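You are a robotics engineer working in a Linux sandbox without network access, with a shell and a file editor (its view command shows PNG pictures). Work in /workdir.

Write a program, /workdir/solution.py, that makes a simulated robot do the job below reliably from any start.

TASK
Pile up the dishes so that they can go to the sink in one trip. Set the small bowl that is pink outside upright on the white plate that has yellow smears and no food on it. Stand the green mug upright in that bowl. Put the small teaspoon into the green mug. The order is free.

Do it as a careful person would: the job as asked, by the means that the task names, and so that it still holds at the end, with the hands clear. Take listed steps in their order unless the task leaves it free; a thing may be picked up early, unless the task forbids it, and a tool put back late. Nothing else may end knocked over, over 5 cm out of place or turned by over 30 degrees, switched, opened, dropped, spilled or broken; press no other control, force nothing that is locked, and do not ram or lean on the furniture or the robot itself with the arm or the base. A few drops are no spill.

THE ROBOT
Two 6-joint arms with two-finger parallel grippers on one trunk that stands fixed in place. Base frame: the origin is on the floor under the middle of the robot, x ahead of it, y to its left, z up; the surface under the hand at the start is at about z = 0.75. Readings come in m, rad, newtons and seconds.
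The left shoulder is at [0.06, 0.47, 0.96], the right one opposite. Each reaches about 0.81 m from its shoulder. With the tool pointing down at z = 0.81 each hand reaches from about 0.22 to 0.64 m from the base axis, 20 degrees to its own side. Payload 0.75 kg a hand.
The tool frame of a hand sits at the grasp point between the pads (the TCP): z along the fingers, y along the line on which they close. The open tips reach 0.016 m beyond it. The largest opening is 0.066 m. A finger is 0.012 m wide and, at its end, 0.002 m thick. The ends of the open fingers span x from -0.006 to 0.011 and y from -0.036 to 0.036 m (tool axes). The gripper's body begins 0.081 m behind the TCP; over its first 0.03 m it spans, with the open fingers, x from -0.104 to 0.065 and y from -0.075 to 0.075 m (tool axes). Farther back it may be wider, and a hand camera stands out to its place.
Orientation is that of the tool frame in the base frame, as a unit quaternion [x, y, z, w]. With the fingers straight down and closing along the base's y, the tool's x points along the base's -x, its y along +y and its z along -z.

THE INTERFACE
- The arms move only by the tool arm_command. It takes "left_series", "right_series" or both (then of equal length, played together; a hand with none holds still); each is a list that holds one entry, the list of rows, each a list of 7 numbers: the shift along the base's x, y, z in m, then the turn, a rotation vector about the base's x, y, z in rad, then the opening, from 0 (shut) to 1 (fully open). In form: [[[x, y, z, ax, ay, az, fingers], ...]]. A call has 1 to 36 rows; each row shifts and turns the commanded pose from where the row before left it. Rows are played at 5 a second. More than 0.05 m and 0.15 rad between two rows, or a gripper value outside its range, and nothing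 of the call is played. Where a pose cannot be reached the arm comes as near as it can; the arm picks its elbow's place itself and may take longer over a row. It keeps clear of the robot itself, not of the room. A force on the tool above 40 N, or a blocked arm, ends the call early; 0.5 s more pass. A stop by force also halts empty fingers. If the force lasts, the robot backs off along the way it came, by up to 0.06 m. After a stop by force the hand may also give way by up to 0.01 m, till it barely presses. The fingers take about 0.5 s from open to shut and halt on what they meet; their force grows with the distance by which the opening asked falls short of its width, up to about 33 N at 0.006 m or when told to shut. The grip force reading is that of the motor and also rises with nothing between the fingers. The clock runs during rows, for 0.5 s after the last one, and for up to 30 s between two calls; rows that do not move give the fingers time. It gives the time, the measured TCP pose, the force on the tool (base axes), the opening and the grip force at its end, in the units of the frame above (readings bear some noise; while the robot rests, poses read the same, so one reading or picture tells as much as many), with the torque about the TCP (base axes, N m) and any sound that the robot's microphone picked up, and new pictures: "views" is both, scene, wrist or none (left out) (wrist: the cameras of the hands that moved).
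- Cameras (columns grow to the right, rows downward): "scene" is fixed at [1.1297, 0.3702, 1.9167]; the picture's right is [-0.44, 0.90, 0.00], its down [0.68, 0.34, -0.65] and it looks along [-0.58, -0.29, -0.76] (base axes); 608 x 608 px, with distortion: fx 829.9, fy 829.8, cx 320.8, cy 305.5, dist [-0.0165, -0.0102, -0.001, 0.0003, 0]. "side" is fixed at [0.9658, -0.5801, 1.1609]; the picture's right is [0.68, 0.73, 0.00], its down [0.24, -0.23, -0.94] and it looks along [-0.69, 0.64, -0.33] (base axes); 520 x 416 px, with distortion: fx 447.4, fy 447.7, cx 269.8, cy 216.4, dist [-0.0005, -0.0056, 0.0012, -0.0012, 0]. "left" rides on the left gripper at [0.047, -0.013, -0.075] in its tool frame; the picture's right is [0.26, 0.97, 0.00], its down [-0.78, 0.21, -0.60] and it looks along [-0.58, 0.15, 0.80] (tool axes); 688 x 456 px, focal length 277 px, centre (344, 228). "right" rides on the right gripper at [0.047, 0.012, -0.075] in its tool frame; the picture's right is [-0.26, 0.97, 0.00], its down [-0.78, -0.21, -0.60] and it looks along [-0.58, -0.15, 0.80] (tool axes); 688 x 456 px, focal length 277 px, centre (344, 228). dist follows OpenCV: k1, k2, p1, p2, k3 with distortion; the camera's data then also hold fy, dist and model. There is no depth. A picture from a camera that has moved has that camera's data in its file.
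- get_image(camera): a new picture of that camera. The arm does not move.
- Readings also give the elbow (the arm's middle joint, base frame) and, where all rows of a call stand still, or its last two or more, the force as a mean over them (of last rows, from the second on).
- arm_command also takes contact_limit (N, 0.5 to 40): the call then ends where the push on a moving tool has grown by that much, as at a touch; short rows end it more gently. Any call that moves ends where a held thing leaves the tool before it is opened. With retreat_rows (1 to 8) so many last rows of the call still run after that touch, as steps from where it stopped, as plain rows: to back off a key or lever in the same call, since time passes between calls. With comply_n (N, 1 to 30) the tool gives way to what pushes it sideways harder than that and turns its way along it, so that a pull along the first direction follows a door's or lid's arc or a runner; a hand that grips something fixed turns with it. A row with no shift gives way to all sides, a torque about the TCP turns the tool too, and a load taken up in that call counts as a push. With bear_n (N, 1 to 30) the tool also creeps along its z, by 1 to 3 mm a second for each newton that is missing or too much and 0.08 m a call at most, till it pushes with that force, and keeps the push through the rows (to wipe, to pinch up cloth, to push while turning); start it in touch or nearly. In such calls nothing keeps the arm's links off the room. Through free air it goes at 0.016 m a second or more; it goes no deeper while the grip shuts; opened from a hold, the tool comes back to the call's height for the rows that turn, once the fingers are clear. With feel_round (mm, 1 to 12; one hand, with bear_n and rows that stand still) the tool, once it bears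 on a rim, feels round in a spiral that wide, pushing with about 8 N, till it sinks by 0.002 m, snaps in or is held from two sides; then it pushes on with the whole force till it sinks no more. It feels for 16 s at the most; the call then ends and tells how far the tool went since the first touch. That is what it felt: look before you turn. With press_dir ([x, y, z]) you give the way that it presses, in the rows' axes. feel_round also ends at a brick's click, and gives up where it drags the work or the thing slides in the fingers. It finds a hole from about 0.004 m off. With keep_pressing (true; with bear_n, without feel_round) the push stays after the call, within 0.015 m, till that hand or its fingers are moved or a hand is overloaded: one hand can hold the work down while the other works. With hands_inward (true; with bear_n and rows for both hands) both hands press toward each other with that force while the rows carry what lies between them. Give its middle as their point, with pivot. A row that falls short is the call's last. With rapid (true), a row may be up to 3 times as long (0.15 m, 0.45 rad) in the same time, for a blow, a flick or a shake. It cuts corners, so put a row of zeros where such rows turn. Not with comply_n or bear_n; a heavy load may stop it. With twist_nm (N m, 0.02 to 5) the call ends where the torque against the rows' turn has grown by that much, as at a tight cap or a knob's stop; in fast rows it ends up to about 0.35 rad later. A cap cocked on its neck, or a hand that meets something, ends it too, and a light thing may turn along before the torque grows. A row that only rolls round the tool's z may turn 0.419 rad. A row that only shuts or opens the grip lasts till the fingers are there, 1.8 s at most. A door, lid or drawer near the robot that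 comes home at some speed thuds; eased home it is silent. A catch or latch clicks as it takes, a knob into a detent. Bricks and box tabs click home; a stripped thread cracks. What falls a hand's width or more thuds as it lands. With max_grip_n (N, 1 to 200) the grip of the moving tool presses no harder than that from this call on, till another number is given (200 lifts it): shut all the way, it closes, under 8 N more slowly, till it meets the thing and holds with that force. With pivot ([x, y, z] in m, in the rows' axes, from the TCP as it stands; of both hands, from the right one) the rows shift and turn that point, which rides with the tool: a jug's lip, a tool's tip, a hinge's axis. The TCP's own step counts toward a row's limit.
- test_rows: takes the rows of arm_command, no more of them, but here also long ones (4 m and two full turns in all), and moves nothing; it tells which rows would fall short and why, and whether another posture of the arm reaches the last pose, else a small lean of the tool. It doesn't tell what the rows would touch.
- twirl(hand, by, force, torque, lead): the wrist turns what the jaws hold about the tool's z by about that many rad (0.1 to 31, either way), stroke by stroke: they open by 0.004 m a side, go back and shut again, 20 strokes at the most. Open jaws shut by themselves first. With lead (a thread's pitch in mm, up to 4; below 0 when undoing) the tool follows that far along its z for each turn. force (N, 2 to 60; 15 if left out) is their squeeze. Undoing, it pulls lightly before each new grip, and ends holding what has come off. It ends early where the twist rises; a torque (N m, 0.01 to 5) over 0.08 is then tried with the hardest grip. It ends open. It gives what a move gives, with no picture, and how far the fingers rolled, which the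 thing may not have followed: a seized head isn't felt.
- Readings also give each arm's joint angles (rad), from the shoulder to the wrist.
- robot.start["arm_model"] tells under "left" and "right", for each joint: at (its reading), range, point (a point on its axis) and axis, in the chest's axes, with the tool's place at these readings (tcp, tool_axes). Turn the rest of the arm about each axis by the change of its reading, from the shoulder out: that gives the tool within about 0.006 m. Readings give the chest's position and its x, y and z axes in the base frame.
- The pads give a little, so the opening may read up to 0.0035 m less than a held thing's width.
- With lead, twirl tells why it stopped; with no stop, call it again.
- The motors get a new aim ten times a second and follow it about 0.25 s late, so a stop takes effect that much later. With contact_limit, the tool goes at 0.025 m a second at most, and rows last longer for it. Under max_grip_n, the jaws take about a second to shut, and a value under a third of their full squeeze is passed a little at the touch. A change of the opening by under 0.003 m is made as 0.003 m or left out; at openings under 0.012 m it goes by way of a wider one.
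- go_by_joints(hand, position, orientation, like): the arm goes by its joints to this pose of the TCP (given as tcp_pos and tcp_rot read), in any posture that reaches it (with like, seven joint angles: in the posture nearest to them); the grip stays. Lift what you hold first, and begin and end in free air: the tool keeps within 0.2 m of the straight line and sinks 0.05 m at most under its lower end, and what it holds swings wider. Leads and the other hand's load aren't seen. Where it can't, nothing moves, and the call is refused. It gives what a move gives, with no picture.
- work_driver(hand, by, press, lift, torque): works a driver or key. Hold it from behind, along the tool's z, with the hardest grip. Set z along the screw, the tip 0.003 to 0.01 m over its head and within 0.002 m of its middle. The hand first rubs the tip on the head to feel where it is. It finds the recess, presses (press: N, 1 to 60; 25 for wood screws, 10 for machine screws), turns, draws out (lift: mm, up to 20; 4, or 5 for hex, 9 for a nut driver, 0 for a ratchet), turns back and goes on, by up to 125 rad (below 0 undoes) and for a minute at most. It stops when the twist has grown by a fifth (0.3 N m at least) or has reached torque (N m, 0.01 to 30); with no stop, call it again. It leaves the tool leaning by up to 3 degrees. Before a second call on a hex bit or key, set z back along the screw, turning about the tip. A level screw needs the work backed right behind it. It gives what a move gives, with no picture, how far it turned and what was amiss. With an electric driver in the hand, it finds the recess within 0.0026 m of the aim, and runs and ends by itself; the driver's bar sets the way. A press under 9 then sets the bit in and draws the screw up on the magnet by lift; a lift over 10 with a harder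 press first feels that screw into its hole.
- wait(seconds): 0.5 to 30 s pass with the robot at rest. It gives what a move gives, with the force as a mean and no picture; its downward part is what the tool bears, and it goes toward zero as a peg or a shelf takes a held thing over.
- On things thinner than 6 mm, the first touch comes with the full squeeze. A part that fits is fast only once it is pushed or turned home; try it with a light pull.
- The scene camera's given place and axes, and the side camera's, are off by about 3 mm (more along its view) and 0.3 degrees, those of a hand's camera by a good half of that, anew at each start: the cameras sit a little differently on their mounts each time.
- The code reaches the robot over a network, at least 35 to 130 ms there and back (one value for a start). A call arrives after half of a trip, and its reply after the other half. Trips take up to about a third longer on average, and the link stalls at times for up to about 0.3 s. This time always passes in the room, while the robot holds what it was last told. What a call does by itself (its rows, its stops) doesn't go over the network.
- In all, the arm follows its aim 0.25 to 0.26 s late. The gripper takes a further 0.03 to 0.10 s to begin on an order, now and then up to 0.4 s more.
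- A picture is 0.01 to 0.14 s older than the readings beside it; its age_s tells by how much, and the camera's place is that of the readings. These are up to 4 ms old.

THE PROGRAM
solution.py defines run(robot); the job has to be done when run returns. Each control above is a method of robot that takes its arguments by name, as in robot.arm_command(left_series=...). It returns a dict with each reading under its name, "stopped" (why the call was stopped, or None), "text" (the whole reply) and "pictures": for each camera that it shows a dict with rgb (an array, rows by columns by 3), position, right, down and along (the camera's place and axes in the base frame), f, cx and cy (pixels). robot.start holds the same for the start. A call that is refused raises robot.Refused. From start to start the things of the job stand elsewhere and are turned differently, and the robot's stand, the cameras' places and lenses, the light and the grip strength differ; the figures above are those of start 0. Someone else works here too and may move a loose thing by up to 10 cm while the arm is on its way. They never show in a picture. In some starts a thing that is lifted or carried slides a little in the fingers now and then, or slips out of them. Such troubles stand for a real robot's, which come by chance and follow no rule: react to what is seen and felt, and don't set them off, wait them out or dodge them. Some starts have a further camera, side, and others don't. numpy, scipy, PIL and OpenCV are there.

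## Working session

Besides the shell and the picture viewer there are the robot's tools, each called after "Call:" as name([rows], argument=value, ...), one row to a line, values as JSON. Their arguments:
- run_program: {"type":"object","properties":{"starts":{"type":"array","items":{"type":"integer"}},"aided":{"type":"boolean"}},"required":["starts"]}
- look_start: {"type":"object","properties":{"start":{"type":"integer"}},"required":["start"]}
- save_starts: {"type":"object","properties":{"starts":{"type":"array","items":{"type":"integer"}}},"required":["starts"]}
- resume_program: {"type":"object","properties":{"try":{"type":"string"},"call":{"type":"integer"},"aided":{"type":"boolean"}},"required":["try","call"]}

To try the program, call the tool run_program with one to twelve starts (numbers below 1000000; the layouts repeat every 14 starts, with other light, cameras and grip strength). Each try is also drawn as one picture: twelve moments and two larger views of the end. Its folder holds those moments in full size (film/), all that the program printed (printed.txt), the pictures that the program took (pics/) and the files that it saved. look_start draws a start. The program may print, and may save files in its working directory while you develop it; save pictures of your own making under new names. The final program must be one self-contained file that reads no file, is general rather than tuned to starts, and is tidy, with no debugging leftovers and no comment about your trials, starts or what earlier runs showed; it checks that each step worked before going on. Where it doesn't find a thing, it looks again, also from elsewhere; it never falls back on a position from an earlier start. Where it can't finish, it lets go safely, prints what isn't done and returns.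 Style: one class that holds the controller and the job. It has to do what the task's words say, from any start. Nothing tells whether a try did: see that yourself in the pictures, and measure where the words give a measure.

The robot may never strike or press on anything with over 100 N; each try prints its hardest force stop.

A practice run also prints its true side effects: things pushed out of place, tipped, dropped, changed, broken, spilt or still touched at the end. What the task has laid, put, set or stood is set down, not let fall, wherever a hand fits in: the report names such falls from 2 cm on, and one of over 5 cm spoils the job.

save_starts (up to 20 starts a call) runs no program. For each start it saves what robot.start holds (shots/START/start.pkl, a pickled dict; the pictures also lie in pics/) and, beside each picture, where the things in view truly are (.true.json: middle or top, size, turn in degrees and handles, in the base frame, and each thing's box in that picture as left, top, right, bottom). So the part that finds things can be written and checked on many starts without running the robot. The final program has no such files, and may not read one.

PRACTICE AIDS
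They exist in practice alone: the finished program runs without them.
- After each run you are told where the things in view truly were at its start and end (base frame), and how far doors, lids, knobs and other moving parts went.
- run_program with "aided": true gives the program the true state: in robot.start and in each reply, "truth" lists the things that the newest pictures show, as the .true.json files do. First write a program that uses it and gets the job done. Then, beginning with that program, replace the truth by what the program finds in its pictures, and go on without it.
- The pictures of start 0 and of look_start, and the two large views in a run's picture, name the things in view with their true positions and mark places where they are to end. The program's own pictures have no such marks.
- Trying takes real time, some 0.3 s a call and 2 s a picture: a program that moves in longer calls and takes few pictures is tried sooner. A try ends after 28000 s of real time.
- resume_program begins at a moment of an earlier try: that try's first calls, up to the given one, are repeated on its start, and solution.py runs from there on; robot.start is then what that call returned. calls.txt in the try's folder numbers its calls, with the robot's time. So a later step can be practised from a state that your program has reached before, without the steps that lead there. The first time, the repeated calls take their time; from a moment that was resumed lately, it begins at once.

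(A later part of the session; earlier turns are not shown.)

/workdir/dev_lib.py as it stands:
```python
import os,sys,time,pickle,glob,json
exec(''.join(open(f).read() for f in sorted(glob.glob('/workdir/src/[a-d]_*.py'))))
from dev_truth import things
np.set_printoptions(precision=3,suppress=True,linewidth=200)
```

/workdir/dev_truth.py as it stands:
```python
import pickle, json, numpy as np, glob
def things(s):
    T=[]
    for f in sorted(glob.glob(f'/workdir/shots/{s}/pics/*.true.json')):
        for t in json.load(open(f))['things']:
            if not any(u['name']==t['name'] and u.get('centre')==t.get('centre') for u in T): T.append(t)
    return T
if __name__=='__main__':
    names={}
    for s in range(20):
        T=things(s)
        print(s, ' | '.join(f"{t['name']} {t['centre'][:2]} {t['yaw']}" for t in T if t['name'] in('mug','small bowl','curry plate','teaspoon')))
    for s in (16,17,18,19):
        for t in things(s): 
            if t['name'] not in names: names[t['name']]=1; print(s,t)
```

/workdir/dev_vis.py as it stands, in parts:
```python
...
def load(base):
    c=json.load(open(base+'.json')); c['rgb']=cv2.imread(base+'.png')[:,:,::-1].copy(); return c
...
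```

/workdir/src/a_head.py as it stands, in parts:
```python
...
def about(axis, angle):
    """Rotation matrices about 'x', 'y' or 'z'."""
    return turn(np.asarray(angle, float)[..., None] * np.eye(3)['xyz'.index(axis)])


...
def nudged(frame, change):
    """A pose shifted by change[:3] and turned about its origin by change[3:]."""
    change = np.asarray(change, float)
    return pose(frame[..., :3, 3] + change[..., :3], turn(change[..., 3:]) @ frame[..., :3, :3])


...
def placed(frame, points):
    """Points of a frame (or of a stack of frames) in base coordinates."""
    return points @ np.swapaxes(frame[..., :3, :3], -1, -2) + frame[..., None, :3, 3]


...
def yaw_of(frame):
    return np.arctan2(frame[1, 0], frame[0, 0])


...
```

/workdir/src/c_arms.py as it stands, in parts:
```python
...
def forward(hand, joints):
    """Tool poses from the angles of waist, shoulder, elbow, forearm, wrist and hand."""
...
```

View /workdir/viz/a259.png

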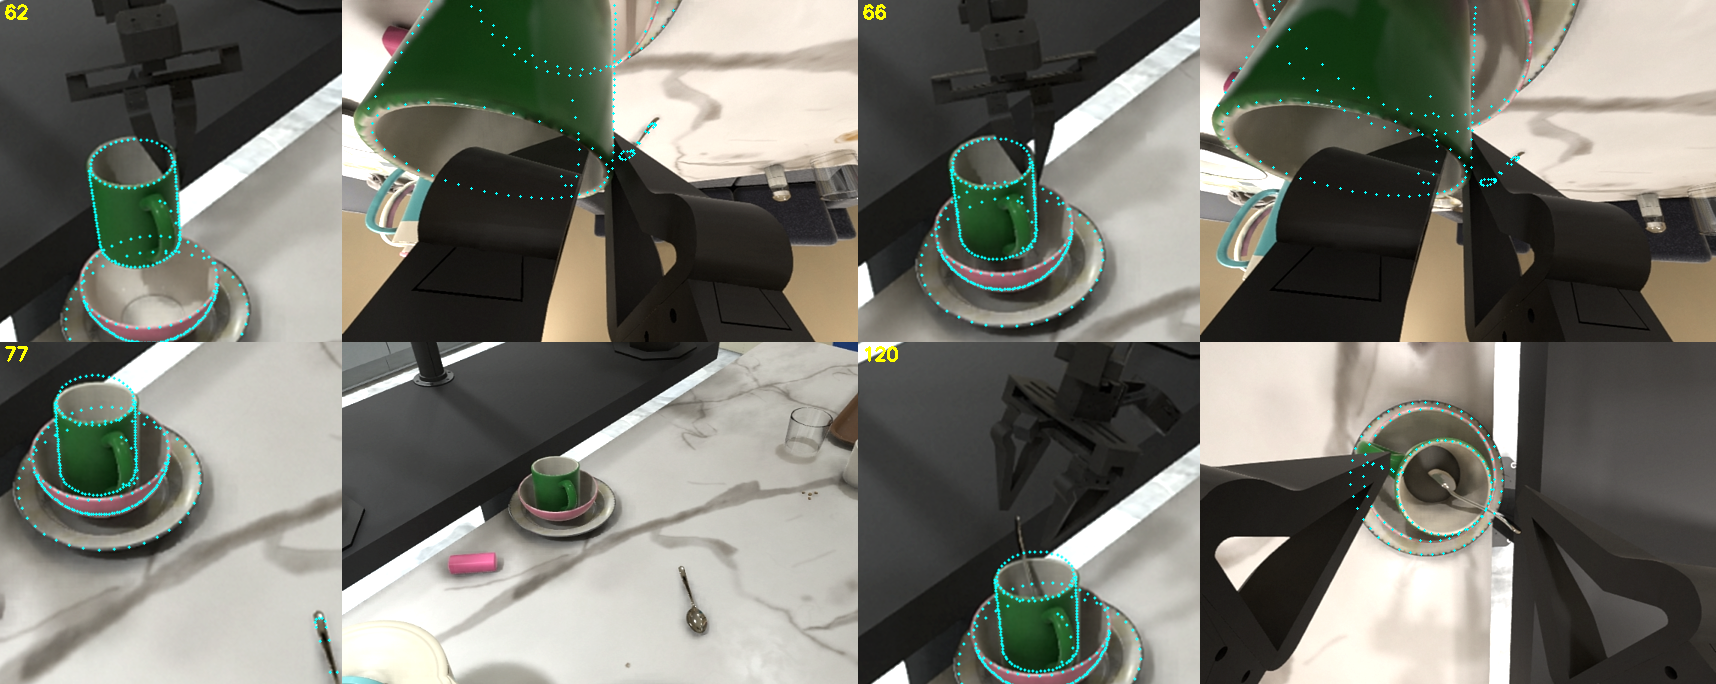

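View /workdir/viz/a.png

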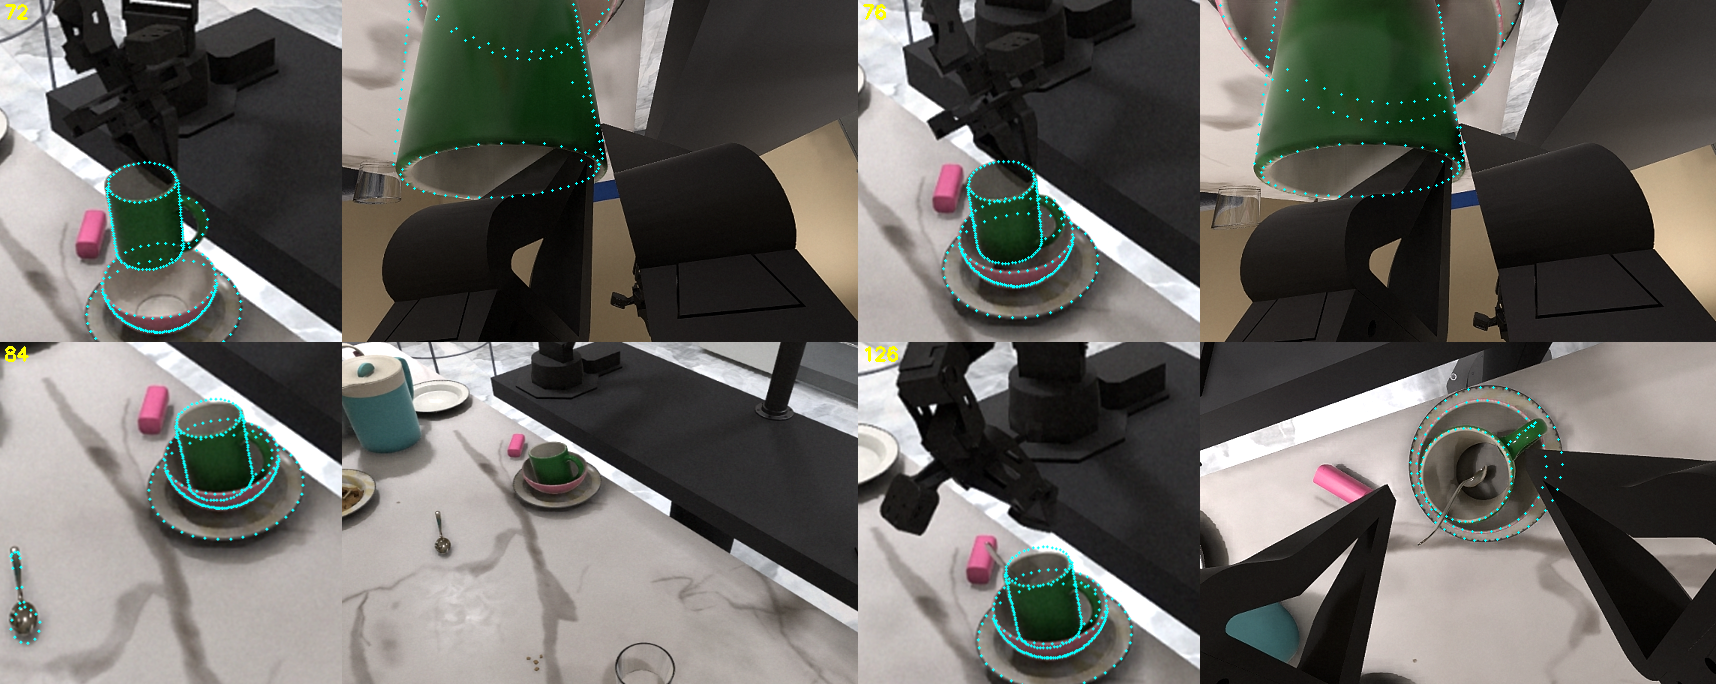

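```bash
cd /workdir && cat > dev_lean.py <<'E'
from dev_lib import *
def trace(tag,verbose=True):
    R=glob.glob(f'/workdir/runs/{tag}*')[0]; log,snaps=pickle.load(open(R+'/log.pkl','rb'))
    T={}; rows=[]
    for n,name,kw,rep in log:
        tr=rep.get('truth')
        if isinstance(tr,dict): tr=tr.get('things')
        for t in tr or []:
            if t['name']=='mug' and not(abs(t['yaw']-110)<0.2 and t['centre'][0]>0.6): T['m']=t
            if t['name']=='small bowl': T['b']=t
        if 'm' in T and 'b' in T and 'clock' in rep and name=='arm_command':
            h='left' if 'left_series' in kw else 'right'
            d=np.array(T['m']['centre'])-T['b']['centre']; y=np.radians(T['m']['yaw'])
            if np.linalg.norm(d[:2])<0.04 and d[2]<0.07:
                r=np.array(kw[h+'_series'][0])
                rows.append((n,h,(about('z',-y)@d*1000).round(1),T['m']['tilt'],rep[h+'_finger_gap'],np.round(r[:,:3].sum(0)*1000),np.round(rep[h+'_contact_force']),np.array(rep[h+'_tcp_pos'])))
    return rows
if __name__=='__main__':
    for tag in sys.argv[1:]:
        print(tag); rows=trace(tag)
        k=[i for i,r in enumerate(rows) if r[4]>0.02][0]
        for r in rows[:k+2]: print('  ',*r)
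E
python dev_lean.py 065_start259 065_start261 065_start260 065_start267 065_start266; python - <<'E'
import pickle
log,_=pickle.load(open('/workdir/runs/065_start259/log.pkl','rb'))
print([t for t in log[80][3]['truth'] if t['name']=='mug'] if isinstance(log[80][3]['truth'],list) else log[80][3]['truth'].keys())
E
```

```text
065_start259
   63 left [ 5.3 -1.9 62. ] 3 0.006 [  2.   0. -80.] [-1. -4.  3.] [ 0.294 -0.086  0.883]
   64 left [ 4.4 -2.4 51. ] 2 0.006 [-0. -3. -6.] [-6. 19. -1.] [ 0.293 -0.086  0.873]
   67 left [11.1 -2.7 46. ] 3 0.006 [ 5. -4. -6.] [-6. 18. -0.] [ 0.298 -0.089  0.867]
   68 left [11.9 -4.6 42. ] 3 0.006 [-1.  3. -8.] [ 0. -2.  3.] [ 0.299 -0.09   0.863]
   69 left [11. -5. 39.] 3 0.006 [-0.  0. -4.] [-0. -2.  4.] [ 0.299 -0.09   0.861]
   70 left [10.2 -3.1 36. ] 4 0.0057 [ 0. -0. -4.] [ 0. -2.  3.] [ 0.299 -0.089  0.857]
   71 left [10.2 -3.1 36. ] 4 0.0057 [ 0. -0. -4.] [ 0. -5.  6.] [ 0.3   -0.09   0.856]
   72 left [10.6 -4.1 36. ] 4 0.0057 [ 0. -0. -4.] [-2.  3.  8.] [ 0.3   -0.091  0.856]
   73 left [10.6 -4.1 36. ] 4 0.0057 [0. 0. 7.] [ 0. -3.  3.] [ 0.3   -0.091  0.856]
   74 left [11.2 -0.3 34. ] 11 0.0299 [0. 0. 0.] [ 0. -2.  2.] [ 0.3   -0.088  0.854]
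   75 left [11.2 -0.3 34. ] 11 0.0299 [-7. -7. 73.] [ 2. -4. -8.] [ 0.294 -0.094  0.904]
065_start261
   73 right [12.1  0.5 60. ] 3 0.0058 [  3.  -1. -62.] [2. 1. 4.] [ 0.276 -0.195  0.896]
   74 right [ 6.7  0.7 57. ] 4 0.0058 [ 4. -4. -3.] [2. 2. 5.] [ 0.278 -0.199  0.892]
   77 right [ 9.1 -1.4 45. ] 3 0.0058 [ -1.   5. -11.] [ 2. -1.  5.] [ 0.278 -0.196  0.88 ]
   78 right [10.6 -3.  43. ] 4 0.0058 [-0. -0. -4.] [ 3. -0.  4.] [ 0.279 -0.195  0.877]
   79 right [10.6 -3.2 40. ] 4 0.0058 [-0. -0. -4.] [2. 1. 6.] [ 0.279 -0.195  0.874]
   80 right [11.5 -3.6 36. ] 4 0.0058 [-0. -0. -4.] [ 2. -1.  7.] [ 0.28  -0.195  0.87 ]
   81 right [11.4 -0.9 34. ] 12 0.0297 [0. 0. 0.] [-2. -0.  4.] [ 0.279 -0.195  0.869]
   82 right [11.4 -0.9 34. ] 12 0.0297 [ 1.  2. 59.] [  0.   0. -11.] [ 0.277 -0.196  0.915]
065_start260
   94 right [ 5.2 -4.8 59. ] 4 0.0084 [ -2.   4. -72.] [ 3. -1.  4.] [ 0.303 -0.22   0.894]
   95 right [ 5.2 -4.8 54. ] 3 0.0084 [ 4.  1. -2.] [-8. -6.  1.] [ 0.304 -0.22   0.889]
   98 right [ 3.  -0.9 45. ] 4 0.0084 [  1.   0. -13.] [ 2. -2.  5.] [ 0.308 -0.217  0.879]
   99 right [ 4.  -0.9 41. ] 4 0.0084 [ 0. -0. -4.] [ 1. -1.  6.] [ 0.308 -0.217  0.875]
   100 right [ 5.   0.2 38. ] 4 0.0084 [ 0. -0. -4.] [ 2. -1.  5.] [ 0.308 -0.217  0.872]
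   101 right [ 7.   1.1 36. ] 5 0.008 [-0. -0. -4.] [ 1. -2.  8.] [ 0.308 -0.216  0.869]
   102 right [ 7.  -0.9 35. ] 7 0.008 [-0. -0. -4.] [ 1. -1. 10.] [ 0.309 -0.215  0.867]
   103 right [ 7.  -0.9 36. ] 7 0.0308 [0. 0. 0.] [-1. -1.  5.] [ 0.308 -0.216  0.864]
   104 right [ 7.  -0.9 36. ] 7 0.0308 [-8. -1. 57.] [  0.   0. -10.] [ 0.298 -0.22   0.909]
065_start267
   64 right [ 1.5 -7.9 60. ] 9 0.0059 [  1.   1. -58.] [4. 1. 4.] [ 0.316 -0.145  0.898]
   67 right [10.2 -0.2 43. ] 1 0.0063 [  8.   1. -16.] [-11. -10.  -1.] [ 0.319 -0.148  0.877]
   68 right [ 9.   0.6 40. ] 1 0.0063 [-3. -2. -7.] [ 2. -1.  2.] [ 0.32  -0.147  0.874]
   69 right [ 9.2 -0.4 37. ] 1 0.0063 [ 0. -0. -4.] [4. 2. 4.] [ 0.319 -0.147  0.871]
   70 right [ 9.   0.6 35. ] 1 0.0059 [ 0. -0. -4.] [4. 0. 9.] [ 0.32  -0.146  0.87 ]
   71 right [ 9.2 -0.4 35. ] 0 0.0059 [ 0. -0. -4.] [ 3. -2. 12.] [ 0.32  -0.145  0.869]
   72 right [ 9.2 -0.6 35. ] 0 0.0063 [0. 0. 6.] [-2.  0.  3.] [ 0.319 -0.145  0.869]
   73 right [ 9.2 -0.6 36. ] 1 0.0301 [0. 0. 0.] [1. 2. 4.] [ 0.318 -0.146  0.868]
   74 right [ 9.2 -0.6 36. ] 1 0.0301 [ 2.  1. 62.] [ -2.  -1. -10.] [ 0.319 -0.146  0.917]
065_start266
   58 left [ 6.8 -7.1 66. ] 3 0.0067 [  7.   1. -81.] [-1. -0.  3.] [ 0.327 -0.023  0.89 ]
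   59 left [10.3 -4.8 57. ] 3 0.0067 [-5. -5. -5.] [-7. 20. -2.] [ 0.323 -0.025  0.881]
   62 left [ 5.8 -7.5 47. ] 3 0.0067 [  4.   4. -15.] [-0. -4.  3.] [ 0.327 -0.024  0.871]
   63 left [ 5.8 -7.5 43. ] 3 0.0067 [ 0. -0. -4.] [ 1. -3.  3.] [ 0.327 -0.024  0.867]
   64 left [ 6.4 -6.3 40. ] 3 0.0067 [ 0. -0. -4.] [-0.  1.  4.] [ 0.327 -0.024  0.864]
   65 left [ 7. -5. 37.] 3 0.0067 [ 0. -0. -4.] [-0. -3.  6.] [ 0.326 -0.025  0.861]
   66 left [ 7.6 -3.7 35. ] 3 0.0067 [ 0. -0. -4.] [ 0. -3.  8.] [ 0.326 -0.026  0.86 ]
   67 left [ 8.2 -2.4 36. ] 2 0.0067 [ 0. -0. -4.] [-0. -5. 10.] [ 0.327 -0.027  0.859]
   68 left [ 8.2 -2.6 36. ] 2 0.0067 [0. 0. 7.] [-3.  6.  1.] [ 0.326 -0.026  0.859]
   69 left [ 9.2 -2.3 35. ] 2 0.0297 [0. 0. 0.] [-0. -0.  1.] [ 0.326 -0.026  0.859]
   70 left [ 9.2 -2.3 35. ] 2 0.0297 [-4. -6. 71.] [ -0.   1. -10.] [ 0.325 -0.027  0.904]
[{'name': 'mug', 'centre': [0.294, -0.128, 0.82], 'size': [0.116, 0.078, 0.095], 'yaw': -25.0, 'tilt': 11, 'foot_top_z': [0.76, 0.88], 'handles': [[0.341, -0.149, 0.837]]}]
```

```bash
cd /workdir && cat > dev_lean2.py <<'E'
from dev_lean import *
out=[]
for d in sorted(glob.glob('runs/0[2-9]*_start*')):
    tag=d[5:]
    if not os.path.exists(d+'/log.pkl'): continue
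    try: rows=trace(tag)
    except Exception as e: continue
    ks=[i for i,r in enumerate(rows) if r[4]>0.02 and i>3 and rows[i-1][4]<0.02]
    if not ks: continue
    k=ks[0]
    pre=[r for r in rows[:k] if r[2][2]>=39]
    if not pre or rows[k][2][2]>45: continue
    out.append((tag,pre[-1][2],pre[-1][3],rows[k-1][2],rows[k-1][3],rows[k][2],rows[k][3],rows[min(k+1,len(rows)-1)][3],rows[-1][3]))
pickle.dump(out,open('/tmp/lean.pkl','wb'))
print(len(out))
for o in sorted(out,key=lambda o:o[1][0]):
    if o[6]>=6 or o[1][0]>10 or o[1][0]<4: print(*o)
A=np.array([[o[1][0],abs(o[1][1]),o[3][0],o[6],o[8]] for o in out])
for lo,hi in ((-9,2),(2,4),(4,6),(6,7),(7,8),(8,9),(9,10),(10,11),(11,12),(12,30)):
    s=(A[:,0]>=lo)&(A[:,0]<hi)
    if s.any(): print(lo,hi,s.sum(),'tilt mean %.1f max %d'%(A[s,3].mean(),A[s,3].max()),'>=8:',(A[s,3]>=8).sum())
print('along mean/sd',A[:,0].mean(),A[:,0].std())
E
python dev_lean2.py
```

```text
116
046_start223 [ 3.4  1.1 40. ] 5 [ 6.8  2.3 36. ] 5 [ 7.6  1.6 35. ] 6 6 6
037_start127 [ 3.7 -1.8 40. ] 3 [ 7.3  0.5 35. ] 5 [ 7.3  0.5 35. ] 5 5 5
046_start232 [ 3.7 -1.7 41. ] 3 [ 6.9 -1.3 35. ] 4 [ 7.1 -0.2 35. ] 5 5 5
025_start95 [ 3.9 -0.7 40. ] 1 [ 8.6  2.6 36. ] 1 [ 8.6  2.6 36. ] 2 2 8
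025_start98 [ 3.9  0.8 40. ] 5 [ 7.5  3.5 35. ] 5 [ 7.7  2.5 35. ] 6 6 2
028_start115 [ 3.9 -2.1 40. ] 3 [ 6.9 -3.2 37. ] 3 [ 8.9 -2.3 35. ] 3 3 3
045_start218 [ 3.9 -0.8 41. ] 3 [ 8.  -0.5 35. ] 4 [ 8.2  0.4 35. ] 4 4 4
049_start237 [ 3.9  2.2 41. ] 3 [ 5.9  2.3 37. ] 3 [ 8.1 -0.3 35. ] 6 6 6
065_start260 [ 4.  -0.9 41. ] 4 [ 7.  -0.9 35. ] 7 [ 7.  -0.9 36. ] 7 7 7
028_start112 [ 4.1  0.3 41. ] 6 [ 7.   1.1 35. ] 6 [ 7.   1.1 35. ] 6 6 5
061_start134 [ 4.3  1.  39. ] 5 [ 8.2  0.  35. ] 9 [ 8.2  0.  35. ] 9 9 3
047_start125 [ 4.4  0.7 39. ] 3 [ 7.2  3.  37. ] 4 [ 7.8  1.9 35. ] 6 6 8
031_start92 [ 4.5  4.4 40. ] 5 [ 8.1  2.5 35. ] 7 [ 9.  2. 35.] 7 7 7
045_start213 [ 4.5 -3.  40. ] 3 [ 5.8 -3.3 38. ] 4 [ 8.6 -0.4 35. ] 7 7 7
065_start263 [ 4.5  5.5 41. ] 4 [ 8.1  5.7 36. ] 5 [ 8.8 -1.3 35. ] 16 16 3
028_start111 [ 4.8  3.3 40. ] 4 [ 7.9  5.1 36. ] 4 [ 8.   2.9 36. ] 6 6 7
045_start216 [ 4.8 -2.9 40. ] 3 [ 7.  -3.4 36. ] 4 [ 9.   0.7 35. ] 6 6 6
028_start108 [ 5.  -0.7 42. ] 2 [ 8.  -0.6 35. ] 6 [ 8.  -0.6 35. ] 6 6 6
030_start120 [ 5.  -1.1 42. ] 3 [ 8.  -1.3 35. ] 6 [ 6.9 -1.4 36. ] 6 6 6
030_start125 [ 5.   4.5 40. ] 3 [ 7.8  3.5 37. ] 3 [ 8.5 -0.1 35. ] 9 9 9
047_start98 [ 5.   0.7 40. ] 2 [ 7.6  3.1 35. ] 3 [ 7.9  1.  35. ] 6 6 6
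046_start227 [ 5.3 -1.8 39. ] 3 [ 8.1 -2.6 36. ] 5 [ 8.5 -1.1 35. ] 8 8 8
024_start92 [ 5.7 -6.4 39. ] 5 [ 7.3 -2.3 35. ] 6 [ 8.3 -2.1 35. ] 6 6 6
030_start126 [ 5.7 -4.5 40. ] 4 [ 7.5 -4.  36. ] 4 [ 8.2 -2.4 36. ] 6 6 6
061_start135 [ 5.8 -0.  41. ] 3 [ 8.9 -1.  35. ] 7 [ 8.9 -1.  35. ] 7 7 7
064_start256 [ 6.   3.7 42. ] 2 [ 9.   2.9 35. ] 2 [ 8.9 -1.5 35. ] 9 9 5
028_start110 [ 6.1  2.  39. ] 3 [ 9.3  1.8 35. ] 6 [ 8.9  0.9 35. ] 6 6 7
025_start97 [ 6.2  3.6 39. ] 3 [ 7.6  4.1 37. ] 3 [ 8.5  1.1 35. ] 8 8 8
031_start113 [ 6.2  6.5 40. ] 4 [ 7.6  3.9 36. ] 7 [ 7.6  3.9 36. ] 8 8 8
047_start96 [ 6.2  4.5 41. ] 4 [ 8.3  4.4 36. ] 5 [ 8.3  1.9 35. ] 10 10 6
061_start133 [ 6.2 -3.8 39. ] 4 [ 7.7 -3.8 36. ] 4 [ 8.5 -1.6 36. ] 6 6 4
030_start121 [ 6.7  4.4 42. ] 18 [ 6.7  4.4 42. ] 18 [ 7.1  1.1 35. ] 6 6 6
044_start105 [ 6.7 -2.5 40. ] 3 [ 7.7 -2.3 35. ] 5 [ 8.7 -1.9 35. ] 6 6 8
025_start96 [ 6.8  2.4 41. ] 3 [ 6.8  2.3 35. ] 6 [ 6.8  2.3 35. ] 6 6 10
030_start127 [ 7.  5. 41.] 4 [ 7.9  4.3 36. ] 5 [ 8.2  2.7 35. ] 7 7 7
046_start228 [ 7.   1.9 42. ] 3 [ 8.2  3.8 36. ] 4 [ 8.5 -1.3 35. ] 11 11 13
030_start128 [ 7.4 -4.1 40. ] 2 [ 9.7 -1.9 35. ] 6 [10.4 -0.7 35. ] 7 7 7
045_start219 [ 7.4 -3.1 42. ] 3 [ 9.5 -3.2 36. ] 4 [ 9.8  0.2 35. ] 8 8 8
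044_start133 [ 7.7 -5.5 39. ] 4 [ 9.1 -5.7 37. ] 4 [ 9.  -2.1 35. ] 8 8 8
030_start122 [ 8.2  3.6 39. ] 2 [ 9.2  3.5 36. ] 2 [11.  -0.2 35. ] 7 7 7
065_start265 [ 8.5  2.7 39. ] 3 [ 9.3  4.8 36. ] 4 [ 9.9 -0.9 35. ] 14 14 4
047_start114 [10.1 -4.  40. ] 3 [10.5 -2.2 35. ] 7 [11.2 -0.1 34. ] 9 9 9
064_start254 [10.2 -3.5 40. ] 2 [ 8.7 -2.1 35. ] 3 [ 9.9  1.4 34. ] 6 6 6
028_start107 [10.3 -2.7 40. ] 2 [ 8.8 -2.6 35. ] 2 [ 8.8 -2.6 35. ] 2 2 2
028_start114 [10.3 -3.3 40. ] 1 [ 9.7 -1.5 35. ] 4 [ 9.2  0.6 35. ] 8 8 13
065_start261 [10.6 -3.2 40. ] 4 [11.5 -3.6 36. ] 4 [11.4 -0.9 34. ] 12 12 12
046_start226 [11. -5. 39.] 4 [ 9.9 -3.2 35. ] 5 [11.  -0.2 34. ] 7 7 7
065_start259 [11. -5. 39.] 3 [10.6 -4.1 36. ] 4 [11.2 -0.3 34. ] 11 11 11
025_start102 [12.5  3.6 41. ] 2 [10.8  2.3 35. ] 3 [11.4  0.3 34. ] 11 11 2
2 4 8 tilt mean 4.6 max 6 >=8: 0
4 6 42 tilt mean 5.0 max 16 >=8: 4
6 7 25 tilt mean 4.6 max 10 >=8: 4
7 8 22 tilt mean 4.6 max 11 >=8: 3
8 9 5 tilt mean 5.4 max 14 >=8: 1
9 10 6 tilt mean 2.7 max 5 >=8: 0
10 11 5 tilt mean 7.4 max 12 >=8: 3
11 12 2 tilt mean 9.0 max 11 >=8: 1
12 30 1 tilt mean 11.0 max 11 >=8: 1
along mean/sd 6.466379310344828 1.8646412230256042
```

```bash
cd /workdir && cat > dev_lean3.py <<'E'
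from dev_lib import *
def series(d):
    log,snaps=pickle.load(open(d+'/log.pkl','rb'))
    T={}; rows=[]
    for n,name,kw,rep in log:
        tr=rep.get('truth')
        for t in tr or []:
            if t['name']=='mug' and not(abs(t['yaw']-110)<0.2 and t['centre'][0]>0.6): T['m']=t
            if t['name']=='small bowl': T['b']=t
        if 'm' in T and 'b' in T and 'clock' in rep and name=='arm_command':
            h='left' if 'left_series' in kw else 'right'
            m=T['m']; y=np.radians(m['yaw']); R=about('z',-y)
            dd=R@(np.array(m['centre'])-T['b']['centre'])*1000
            hd=R@(np.array(m['handles'][0])-m['centre'])*1000
            ang=np.degrees(np.arctan2(hd[2],hd[0]))
            q=rep[h+'_tcp_rot']; Rt=R@Rotation.from_quat(q).as_matrix()
            p=R@(np.array(rep[h+'_tcp_pos'])-m['centre'])*1000+(19,0,0)
            rows.append(dict(n=n,h=h,d=dd,tilt=m['tilt'],ang=ang,gap=rep[h+'_finger_gap'],side=np.degrees(np.arctan2(p[1],p[0])),F=rep[h+'_contact_force'],ft=m['foot_top_z'],hd=hd))
    return rows
if __name__=='__main__':
  out=[]
  for d in sorted(glob.glob('runs/0[2-9]*_start*')):
    if not os.path.exists(d+'/log.pkl'): continue
    rows=series(d)
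    if not rows: continue
    a0=rows[0]['ang']
    for k in range(3,len(rows)-1):
        r=rows[k]
        if r['gap']>0.02 and 0.004<rows[k-1]['gap']<0.015 and rows[k-1]['h']==r['h'] and np.hypot(*r['d'][:2])<25 and r['d'][2]<45:
            pre=[x for x in rows[:k] if x['d'][2]>=39][-1]
            out.append((d[5:],pre,rows[k-1],r,a0))
  pickle.dump(out,open('/tmp/lean.pkl','wb'))
  a0=np.mean([o[4] for o in out]); print(len(out),a0,np.std([o[4] for o in out]))
  f=lambda r:'%5.1f %5.1f %2.0f p%3.0f T%2d'%(*r['d'],r['ang']-a0,r['tilt'])
  for o in sorted(out,key=lambda o:-o[3]['tilt'])[:45]: print('%-13s'%o[0],'side%5.0f'%o[2]['side'],f(o[1]),'|',f(o[2]),'|',f(o[3]))
  P=np.array([[r['ang']-a0 for r in o[1:4]] for o in out]); print('pitch mean',P.mean(0),'sd',P.std(0))
  A=np.array([[o[3]['ang']-a0,*o[3]['d']] for o in out]); print(np.polyfit(A[:,0],A[:,1],1),np.polyfit(A[:,0],A[:,3],1))
E
python dev_lean3.py
```

```text
Traceback (most recent call last):
  File "/workdir/dev_lean3.py", line 24, in <module>
    rows=series(d)
  File "/workdir/dev_lean3.py", line 3, in series
    log,snaps=pickle.load(open(d+'/log.pkl','rb'))
              ~~~~~~~~~~~^^^^^^^^^^^^^^^^^^^^^^^^^
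EOFError: Ran out of input
```

```bash
cd /workdir && sed -i "s/if not os.path.exists(d+'\/log.pkl'): continue/if not os.path.exists(d+'\/log.pkl') or not os.path.getsize(d+'\/log.pkl'): continue/" dev_lean3.py && python dev_lean3.py
```

```text
Traceback (most recent call last):
  File "/workdir/dev_lean3.py", line 24, in <module>
    rows=series(d)
  File "/workdir/dev_lean3.py", line 3, in series
    log,snaps=pickle.load(open(d+'/log.pkl','rb'))
              ~~~~~~~~~~~^^^^^^^^^^^^^^^^^^^^^^^^^
EOFError: Ran out of input
```

```bash
cd /workdir && python - <<'E'
s=open('dev_lean3.py').read()
s=s.replace("    rows=series(d)\n","    try: rows=series(d)\n    except EOFError: continue\n")
open('dev_lean3.py','w').write(s)
E
python dev_lean3.py
```

```text
213 7.684919715857045 5.305587191415124
065_start263  side -147   4.5   5.5 41 p -1 T 4 |   8.1   5.7 36 p -0 T 5 |   8.8  -1.3 35 p  2 T16
046_start231  side  114   7.4  -3.3 41 p -0 T 3 |   8.2  -2.6 36 p -0 T 5 |   9.4   3.0 35 p  3 T15
065_start265  side -167   8.5   2.7 43 p -0 T 3 |   9.3   4.8 36 p  1 T 4 |   9.9  -0.9 35 p  3 T14
025_start98   side   23   3.9   0.8 40 p -3 T 5 |   7.7   2.5 35 p -2 T 5 |  12.0   1.1 33 p 12 T12
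065_start261  side   81  10.6  -3.2 40 p  4 T 4 |  11.5  -3.6 36 p  4 T 4 |  11.4  -0.9 34 p 12 T12
025_start102  side  -86  12.5   3.6 41 p  3 T 2 |  10.8   2.3 35 p  3 T 3 |  11.4   0.3 34 p 11 T11
046_start228  side -178   7.0   1.9 42 p  1 T 3 |   8.2   3.8 36 p  2 T 4 |   8.5  -1.3 35 p  3 T11
046_start228  side   72   7.0   1.9 42 p  1 T 3 |   8.5  -1.3 35 p  3 T11 |   8.5  -1.3 35 p  3 T11
065_start259  side   76  11.9  -4.6 42 p  4 T 3 |  10.6  -4.1 36 p  4 T 4 |  11.2  -0.3 34 p 11 T11
030_start125  side -141   5.0   4.5 40 p -0 T 3 |   7.8   3.5 37 p -0 T 3 |   8.5  -0.1 35 p -1 T 9
030_start125  side  121   5.0   4.5 40 p -0 T 3 |   8.5  -0.1 35 p -1 T 9 |   8.5  -0.1 35 p -1 T 9
030_start125  side  120   5.0   4.5 40 p -0 T 3 |   8.5  -0.1 35 p -1 T 9 |   8.5  -0.1 35 p -1 T 9
047_start114  side  103  10.1  -4.0 40 p  4 T 3 |  10.5  -2.2 35 p  5 T 7 |  11.2  -0.1 34 p  7 T 9
047_start114  side  -84  10.1  -4.0 40 p  4 T 3 |  11.2  -0.1 34 p  7 T 9 |  11.2  -0.1 34 p  7 T 9
047_start114  side -130  10.1  -4.0 40 p  4 T 3 |  11.2  -0.1 34 p  7 T 9 |  11.2  -0.1 34 p  7 T 9
061_start134  side  -74   5.3   0.8 54 p -1 T 4 |   8.2   0.0 35 p -3 T 9 |   8.2   0.0 35 p -3 T 9
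064_start256  side -164   6.0   3.7 42 p -0 T 2 |   9.0   2.9 35 p  2 T 2 |   8.9  -1.5 35 p  2 T 9
025_start105  side  120   5.1  -3.3 45 p  2 T 3 |   8.9   0.6 35 p  2 T 5 |   8.4   2.0 35 p  2 T 8
025_start97   side -149   5.8   2.7 42 p  1 T 3 |   7.6   4.1 37 p  1 T 3 |   8.5   1.1 35 p -0 T 8
025_start97   side   97   5.8   2.7 42 p  1 T 3 |   8.5   1.1 35 p -0 T 8 |   8.5   1.1 35 p -0 T 8
025_start97   side   -4   5.8   2.7 42 p  1 T 3 |   8.5   1.1 35 p -0 T 8 |   8.5   1.1 35 p -0 T 8
028_start114  side  107  10.3  -3.3 40 p  2 T 1 |   9.7  -1.5 35 p  3 T 4 |   9.2   0.6 35 p  4 T 8
028_start114  side   11  10.3  -3.3 40 p  2 T 1 |   9.2   0.6 35 p  4 T 8 |   9.2   0.6 35 p  4 T 8
031_start113  side  -91   6.2   6.5 40 p -2 T 4 |   7.6   3.9 36 p -2 T 7 |   7.6   3.9 36 p -1 T 8
031_start113  side  179   6.2   6.5 40 p -2 T 4 |   7.6   3.9 36 p -1 T 8 |   7.6   3.9 36 p -1 T 8
044_start133  side  108   8.3  -6.3 41 p  2 T 4 |   9.1  -5.7 37 p  2 T 4 |   9.0  -2.1 35 p  2 T 8
045_start219  side   74   7.4  -3.1 42 p  3 T 3 |   9.5  -3.2 36 p  3 T 4 |   9.8   0.2 35 p  5 T 8
045_start219  side  176   7.4  -3.1 42 p  3 T 3 |   9.8   0.2 35 p  5 T 8 |   9.8   0.2 35 p  5 T 8
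046_start227  side  132   4.5  -0.0 40 p -0 T 3 |   8.1  -2.6 36 p  1 T 5 |   8.5  -1.1 35 p -0 T 8
046_start227  side  -93   4.5  -0.0 40 p -0 T 3 |   8.5  -1.1 35 p -0 T 8 |   8.5  -1.1 35 p -0 T 8
046_start227  side  -80   4.5  -0.0 40 p -0 T 3 |   8.5  -1.1 35 p -0 T 8 |   8.5  -1.1 35 p -0 T 8
047_start125  side  147   3.5   1.0 43 p -0 T 3 |   7.8   1.9 35 p -1 T 6 |   8.5   0.5 35 p -1 T 8
030_start127  side  -89   7.0   5.0 41 p -2 T 4 |   7.9   4.3 36 p -2 T 5 |   8.2   2.7 35 p -1 T 7
030_start128  side  107   7.4  -4.1 40 p  2 T 2 |   9.7  -1.9 35 p  5 T 6 |  10.4  -0.7 35 p  5 T 7
030_start128  side  -77   7.4  -4.1 40 p  2 T 2 |  10.4  -0.7 35 p  5 T 7 |  10.4  -0.7 35 p  5 T 7
030_start128  side -124   7.4  -4.1 40 p  2 T 2 |  10.4  -0.7 35 p  5 T 7 |  10.4  -0.7 35 p  5 T 7
045_start213  side  124   4.5  -3.0 40 p  1 T 3 |   5.8  -3.3 38 p -0 T 4 |   8.6  -0.4 35 p -2 T 7
045_start213  side -142   4.5  -3.0 40 p  1 T 3 |   8.6  -0.4 35 p -2 T 7 |   8.6  -0.4 35 p -2 T 7
046_start226  side   94  10.0  -4.0 40 p  5 T 4 |   9.9  -3.2 35 p  5 T 5 |  11.0  -0.2 34 p  7 T 7
046_start226  side  -91  10.0  -4.0 40 p  5 T 4 |  11.0  -0.2 34 p  7 T 7 |  11.0  -0.2 34 p  7 T 7
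061_start135  side   78   5.8  -0.0 41 p  1 T 3 |   8.9  -1.0 35 p  1 T 7 |   8.9  -1.0 35 p  1 T 7
061_start135  side  179   5.8  -0.0 41 p  1 T 3 |   8.9  -1.0 35 p  1 T 7 |   8.9  -1.0 35 p  1 T 7
065_start260  side  -69   4.0  -0.9 41 p -2 T 4 |   7.0  -0.9 35 p -2 T 7 |   7.0  -0.9 36 p -3 T 7
065_start260  side   99   4.0  -0.9 41 p -2 T 4 |   7.0  -0.9 36 p -3 T 7 |   7.0  -0.9 36 p -3 T 7
024_start92   side  -57   8.6  -6.3 50 p -2 T 3 |   7.3  -2.3 35 p -5 T 6 |   8.3  -2.1 35 p -4 T 6
pitch mean [-0.125  0.269  0.599] sd [2.623 2.983 3.221]
[0.291 8.521] [-0.101 35.145]
```

```bash
cd /workdir && cat > dev_lean4.py <<'E'
from dev_lean3 import *
rowsout=[]
for d in sorted(glob.glob('runs/0[3-9]*_start*')):
    if int(d[5:8])<36 or not os.path.exists(d+'/log.pkl'): continue
    try: rows=series(d); log,snaps=pickle.load(open(d+'/log.pkl','rb'))
    except EOFError: continue
    if not rows: continue
    a0=rows[0]['ang']; L={e[0]:e for e in log}
    for k in range(3,len(rows)-1):
        r=rows[k]
        if r['gap']>0.02 and 0.004<rows[k-1]['gap']<0.015 and rows[k-1]['h']==r['h'] and np.hypot(*r['d'][:2])<25 and r['d'][2]<45:
            ss=[s for s in snaps if s[0]=='look' and s[2]<r['n']]
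            if not ss: continue
            s=ss[-1]; st=s[4]; tr=s[5]
            if not st['held'] or st['held'].name!='mug' or r['n']-s[2]>16 or 'mug' not in tr: continue
            h=r['h']; m=st['things']['mug']; b=st['things']['bowl']
            Rz=about('z',-np.radians(tr['mug']['yaw']))
            est=placed(m,np.array([[.019,0,.0475]]))[0]-placed(b,np.array([[0,0,.031]]))[0]
            true=np.array(tr['mug']['centre'])-tr['bowl']['centre']
            pre=[x for x in rows[:k] if x['d'][2]>=39][-1]
            rep=L[pre['n']][3]; q=np.delete(rep[h+'_joint angles'],2)*((-1 if h=='left' else 1),1,1,(-1 if h=='left' else 1),1,(-1 if h=='left' else 1))
            tool=nudged(forward(h,q),st['error'][h]); mm=tool@st['held'].pose
            est2=placed(mm,np.array([[.019,0,.0475]]))[0]-placed(b,np.array([[0,0,.031]]))[0]
            yawerr=(np.degrees(yaw_of(m))-tr['mug']['yaw']+180)%360-180
            rowsout.append(dict(tag=d[5:],h=h,side=rows[k-1]['side'],perr=1000*(est-true),Rz=Rz,bel=1000*Rz@est2,true=pre['d'],tilt=r['tilt'],T=pre['tilt'],tool=tool,yawerr=yawerr,esttilt=Rz@m[:3,2],p=pre['ang']-a0,snap=(d[5:],s[2]),b=b))
pickle.dump(rowsout,open('/tmp/lean4.pkl','wb'))
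O=rowsout; print(len(O))
for o in sorted(O,key=lambda o:-o['tilt'])[:24]: print('%-13s'%o['tag'],o['h'][0],'side%5.0f'%o['side'],'perr base',o['perr'].round(0),'mug',(o['Rz']@o['perr']).round(0)[:2],'bel',o['bel'].round(0),'true',o['true'].round(0),'yaw%4.0f'%o['yawerr'],'T',o['T'],o['tilt'])
P=np.array([o['perr'] for o in O]); print('perr base',P.mean(0),P.std(0))
for nm,f in (('mug',lambda o:o['Rz']),('pinch',lambda o:about('z',-np.radians(o['side']))@o['Rz'])):
    P=np.array([f(o)@o['perr'] for o in O]); print('perr',nm,P.mean(0),P.std(0))
    P=np.array([f(o)@o['Rz'].T@(o['bel']-(7.8,0,0)) for o in O]); print(' believed',P.mean(0),P.std(0))
    P=np.array([f(o)@o['Rz'].T@(o['true']-(7.8,0,0)) for o in O]); print(' true',P.mean(0),P.std(0))
print('yaw',np.std([o['yawerr'] for o in O]))
E
python dev_lean4.py
```

```text
75
065_start263  l side -147 perr base [-7.  3.  0.] mug [ 4. -6.] bel [ 9.  0. 41.] true [ 4.  5. 41.] yaw  -2 T 4 16
065_start265  l side -167 perr base [-3.  1.  3.] mug [ 1. -3.] bel [10.  1. 46.] true [ 9.  3. 43.] yaw  -1 T 3 14
065_start261  r side   81 perr base [-3. -2. -1.] mug [-1.  4.] bel [ 9.  1. 38.] true [11. -3. 40.] yaw   9 T 4 12
046_start228  l side -178 perr base [-2. -1. -1.] mug [ 2. -1.] bel [ 7. -0. 41.] true [ 7.  2. 42.] yaw   1 T 3 11
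065_start259  l side   76 perr base [-1.  6.  0.] mug [-3.  5.] bel [ 9.  1. 42.] true [12. -5. 42.] yaw   9 T 3 11
047_start114  r side  103 perr base [-5. -2.  0.] mug [-3.  4.] bel [ 7. -0. 40.] true [10. -4. 40.] yaw  12 T 3 9
061_start134  r side  -74 perr base [-2. -3.  6.] mug [ 2. -3.] bel [ 8. -2. 60.] true [ 5.  1. 54.] yaw -13 T 4 9
064_start256  l side -164 perr base [-4. -3.  3.] mug [ 2. -4.] bel [ 7.  0. 44.] true [ 6.  4. 42.] yaw -13 T 2 9
044_start133  l side  108 perr base [-7.  4. -1.] mug [-0.  8.] bel [ 8.  1. 38.] true [ 8. -6. 41.] yaw   6 T 4 8
045_start219  r side   74 perr base [-3. -1. -1.] mug [-0.  3.] bel [ 6. -0. 41.] true [ 7. -3. 42.] yaw   7 T 3 8
046_start227  l side  132 perr base [1. 3. 2.] mug [3. 0.] bel [ 9. -0. 38.] true [ 4. -0. 40.] yaw  -4 T 3 8
045_start213  l side  124 perr base [ 0.  3. -4.] mug [3. 2.] bel [ 6. -0. 35.] true [ 4. -3. 40.] yaw -11 T 3 7
046_start226  r side   94 perr base [-3. -0.  0.] mug [-0.  3.] bel [10. -2. 41.] true [10. -4. 40.] yaw   1 T 4 7
061_start135  r side   78 perr base [-2.  2.  1.] mug [3. 0.] bel [ 9.  0. 42.] true [ 6. -0. 41.] yaw  -0 T 3 7
065_start260  r side  -69 perr base [ 1. -5.  1.] mug [5. 1.] bel [ 6.  1. 42.] true [ 4. -1. 41.] yaw   2 T 4 7
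044_start105  l side   84 perr base [-3.  2. -0.] mug [1. 3.] bel [ 7.  1. 40.] true [ 7. -3. 40.] yaw  -3 T 3 6
045_start216  l side  159 perr base [-3.  2. -3.] mug [1. 4.] bel [ 6.  1. 38.] true [ 5. -3. 40.] yaw  -1 T 3 6
046_start223  l side -146 perr base [-5. -4.  0.] mug [6. 0.] bel [ 8.  2. 39.] true [ 3.  1. 40.] yaw   7 T 5 6
047_start125  l side -129 perr base [-3. -2. -2.] mug [4. 1.] bel [ 7.  2. 41.] true [ 3.  1. 43.] yaw  13 T 3 6
047_start96   r side   85 perr base [-1. -2.  0.] mug [ 1. -2.] bel [ 8.  1. 41.] true [ 7.  3. 42.] yaw   5 T 5 6
047_start98   l side -100 perr base [-3. -0.  1.] mug [3. 1.] bel [ 8.  0. 40.] true [ 5.  1. 40.] yaw   8 T 2 6
049_start237  l side -116 perr base [-5.  3. -4.] mug [ 5. -2.] bel [ 7. -0. 37.] true [ 4.  2. 41.] yaw   3 T 3 6
061_start133  l side  118 perr base [-3.  2. -2.] mug [-0.  3.] bel [ 7.  0. 41.] true [ 6. -4. 43.] yaw  -2 T 4 6
064_start254  r side  103 perr base [-5.  2.  3.] mug [1. 5.] bel [10.  2. 43.] true [10. -3. 40.] yaw  16 T 2 6
perr base [-1.065 -0.053  0.827] [2.981 2.647 2.178]
perr mug [1.595 1.212 0.827] [1.903 3.065 2.178]
 believed [ 0.012  0.287 41.834] [1.119 1.165 3.218]
 true [-1.484 -0.841 41.387] [2.056 2.819 1.847]
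perr pinch [-0.376  0.23   0.827] [2.805 2.994 2.178]
 believed [-0.034 -0.084 41.834] [1.257 1.051 3.218]
 true [ 0.342 -0.337 41.387] [2.534 2.903 1.847]
yaw 6.752658607327498
```

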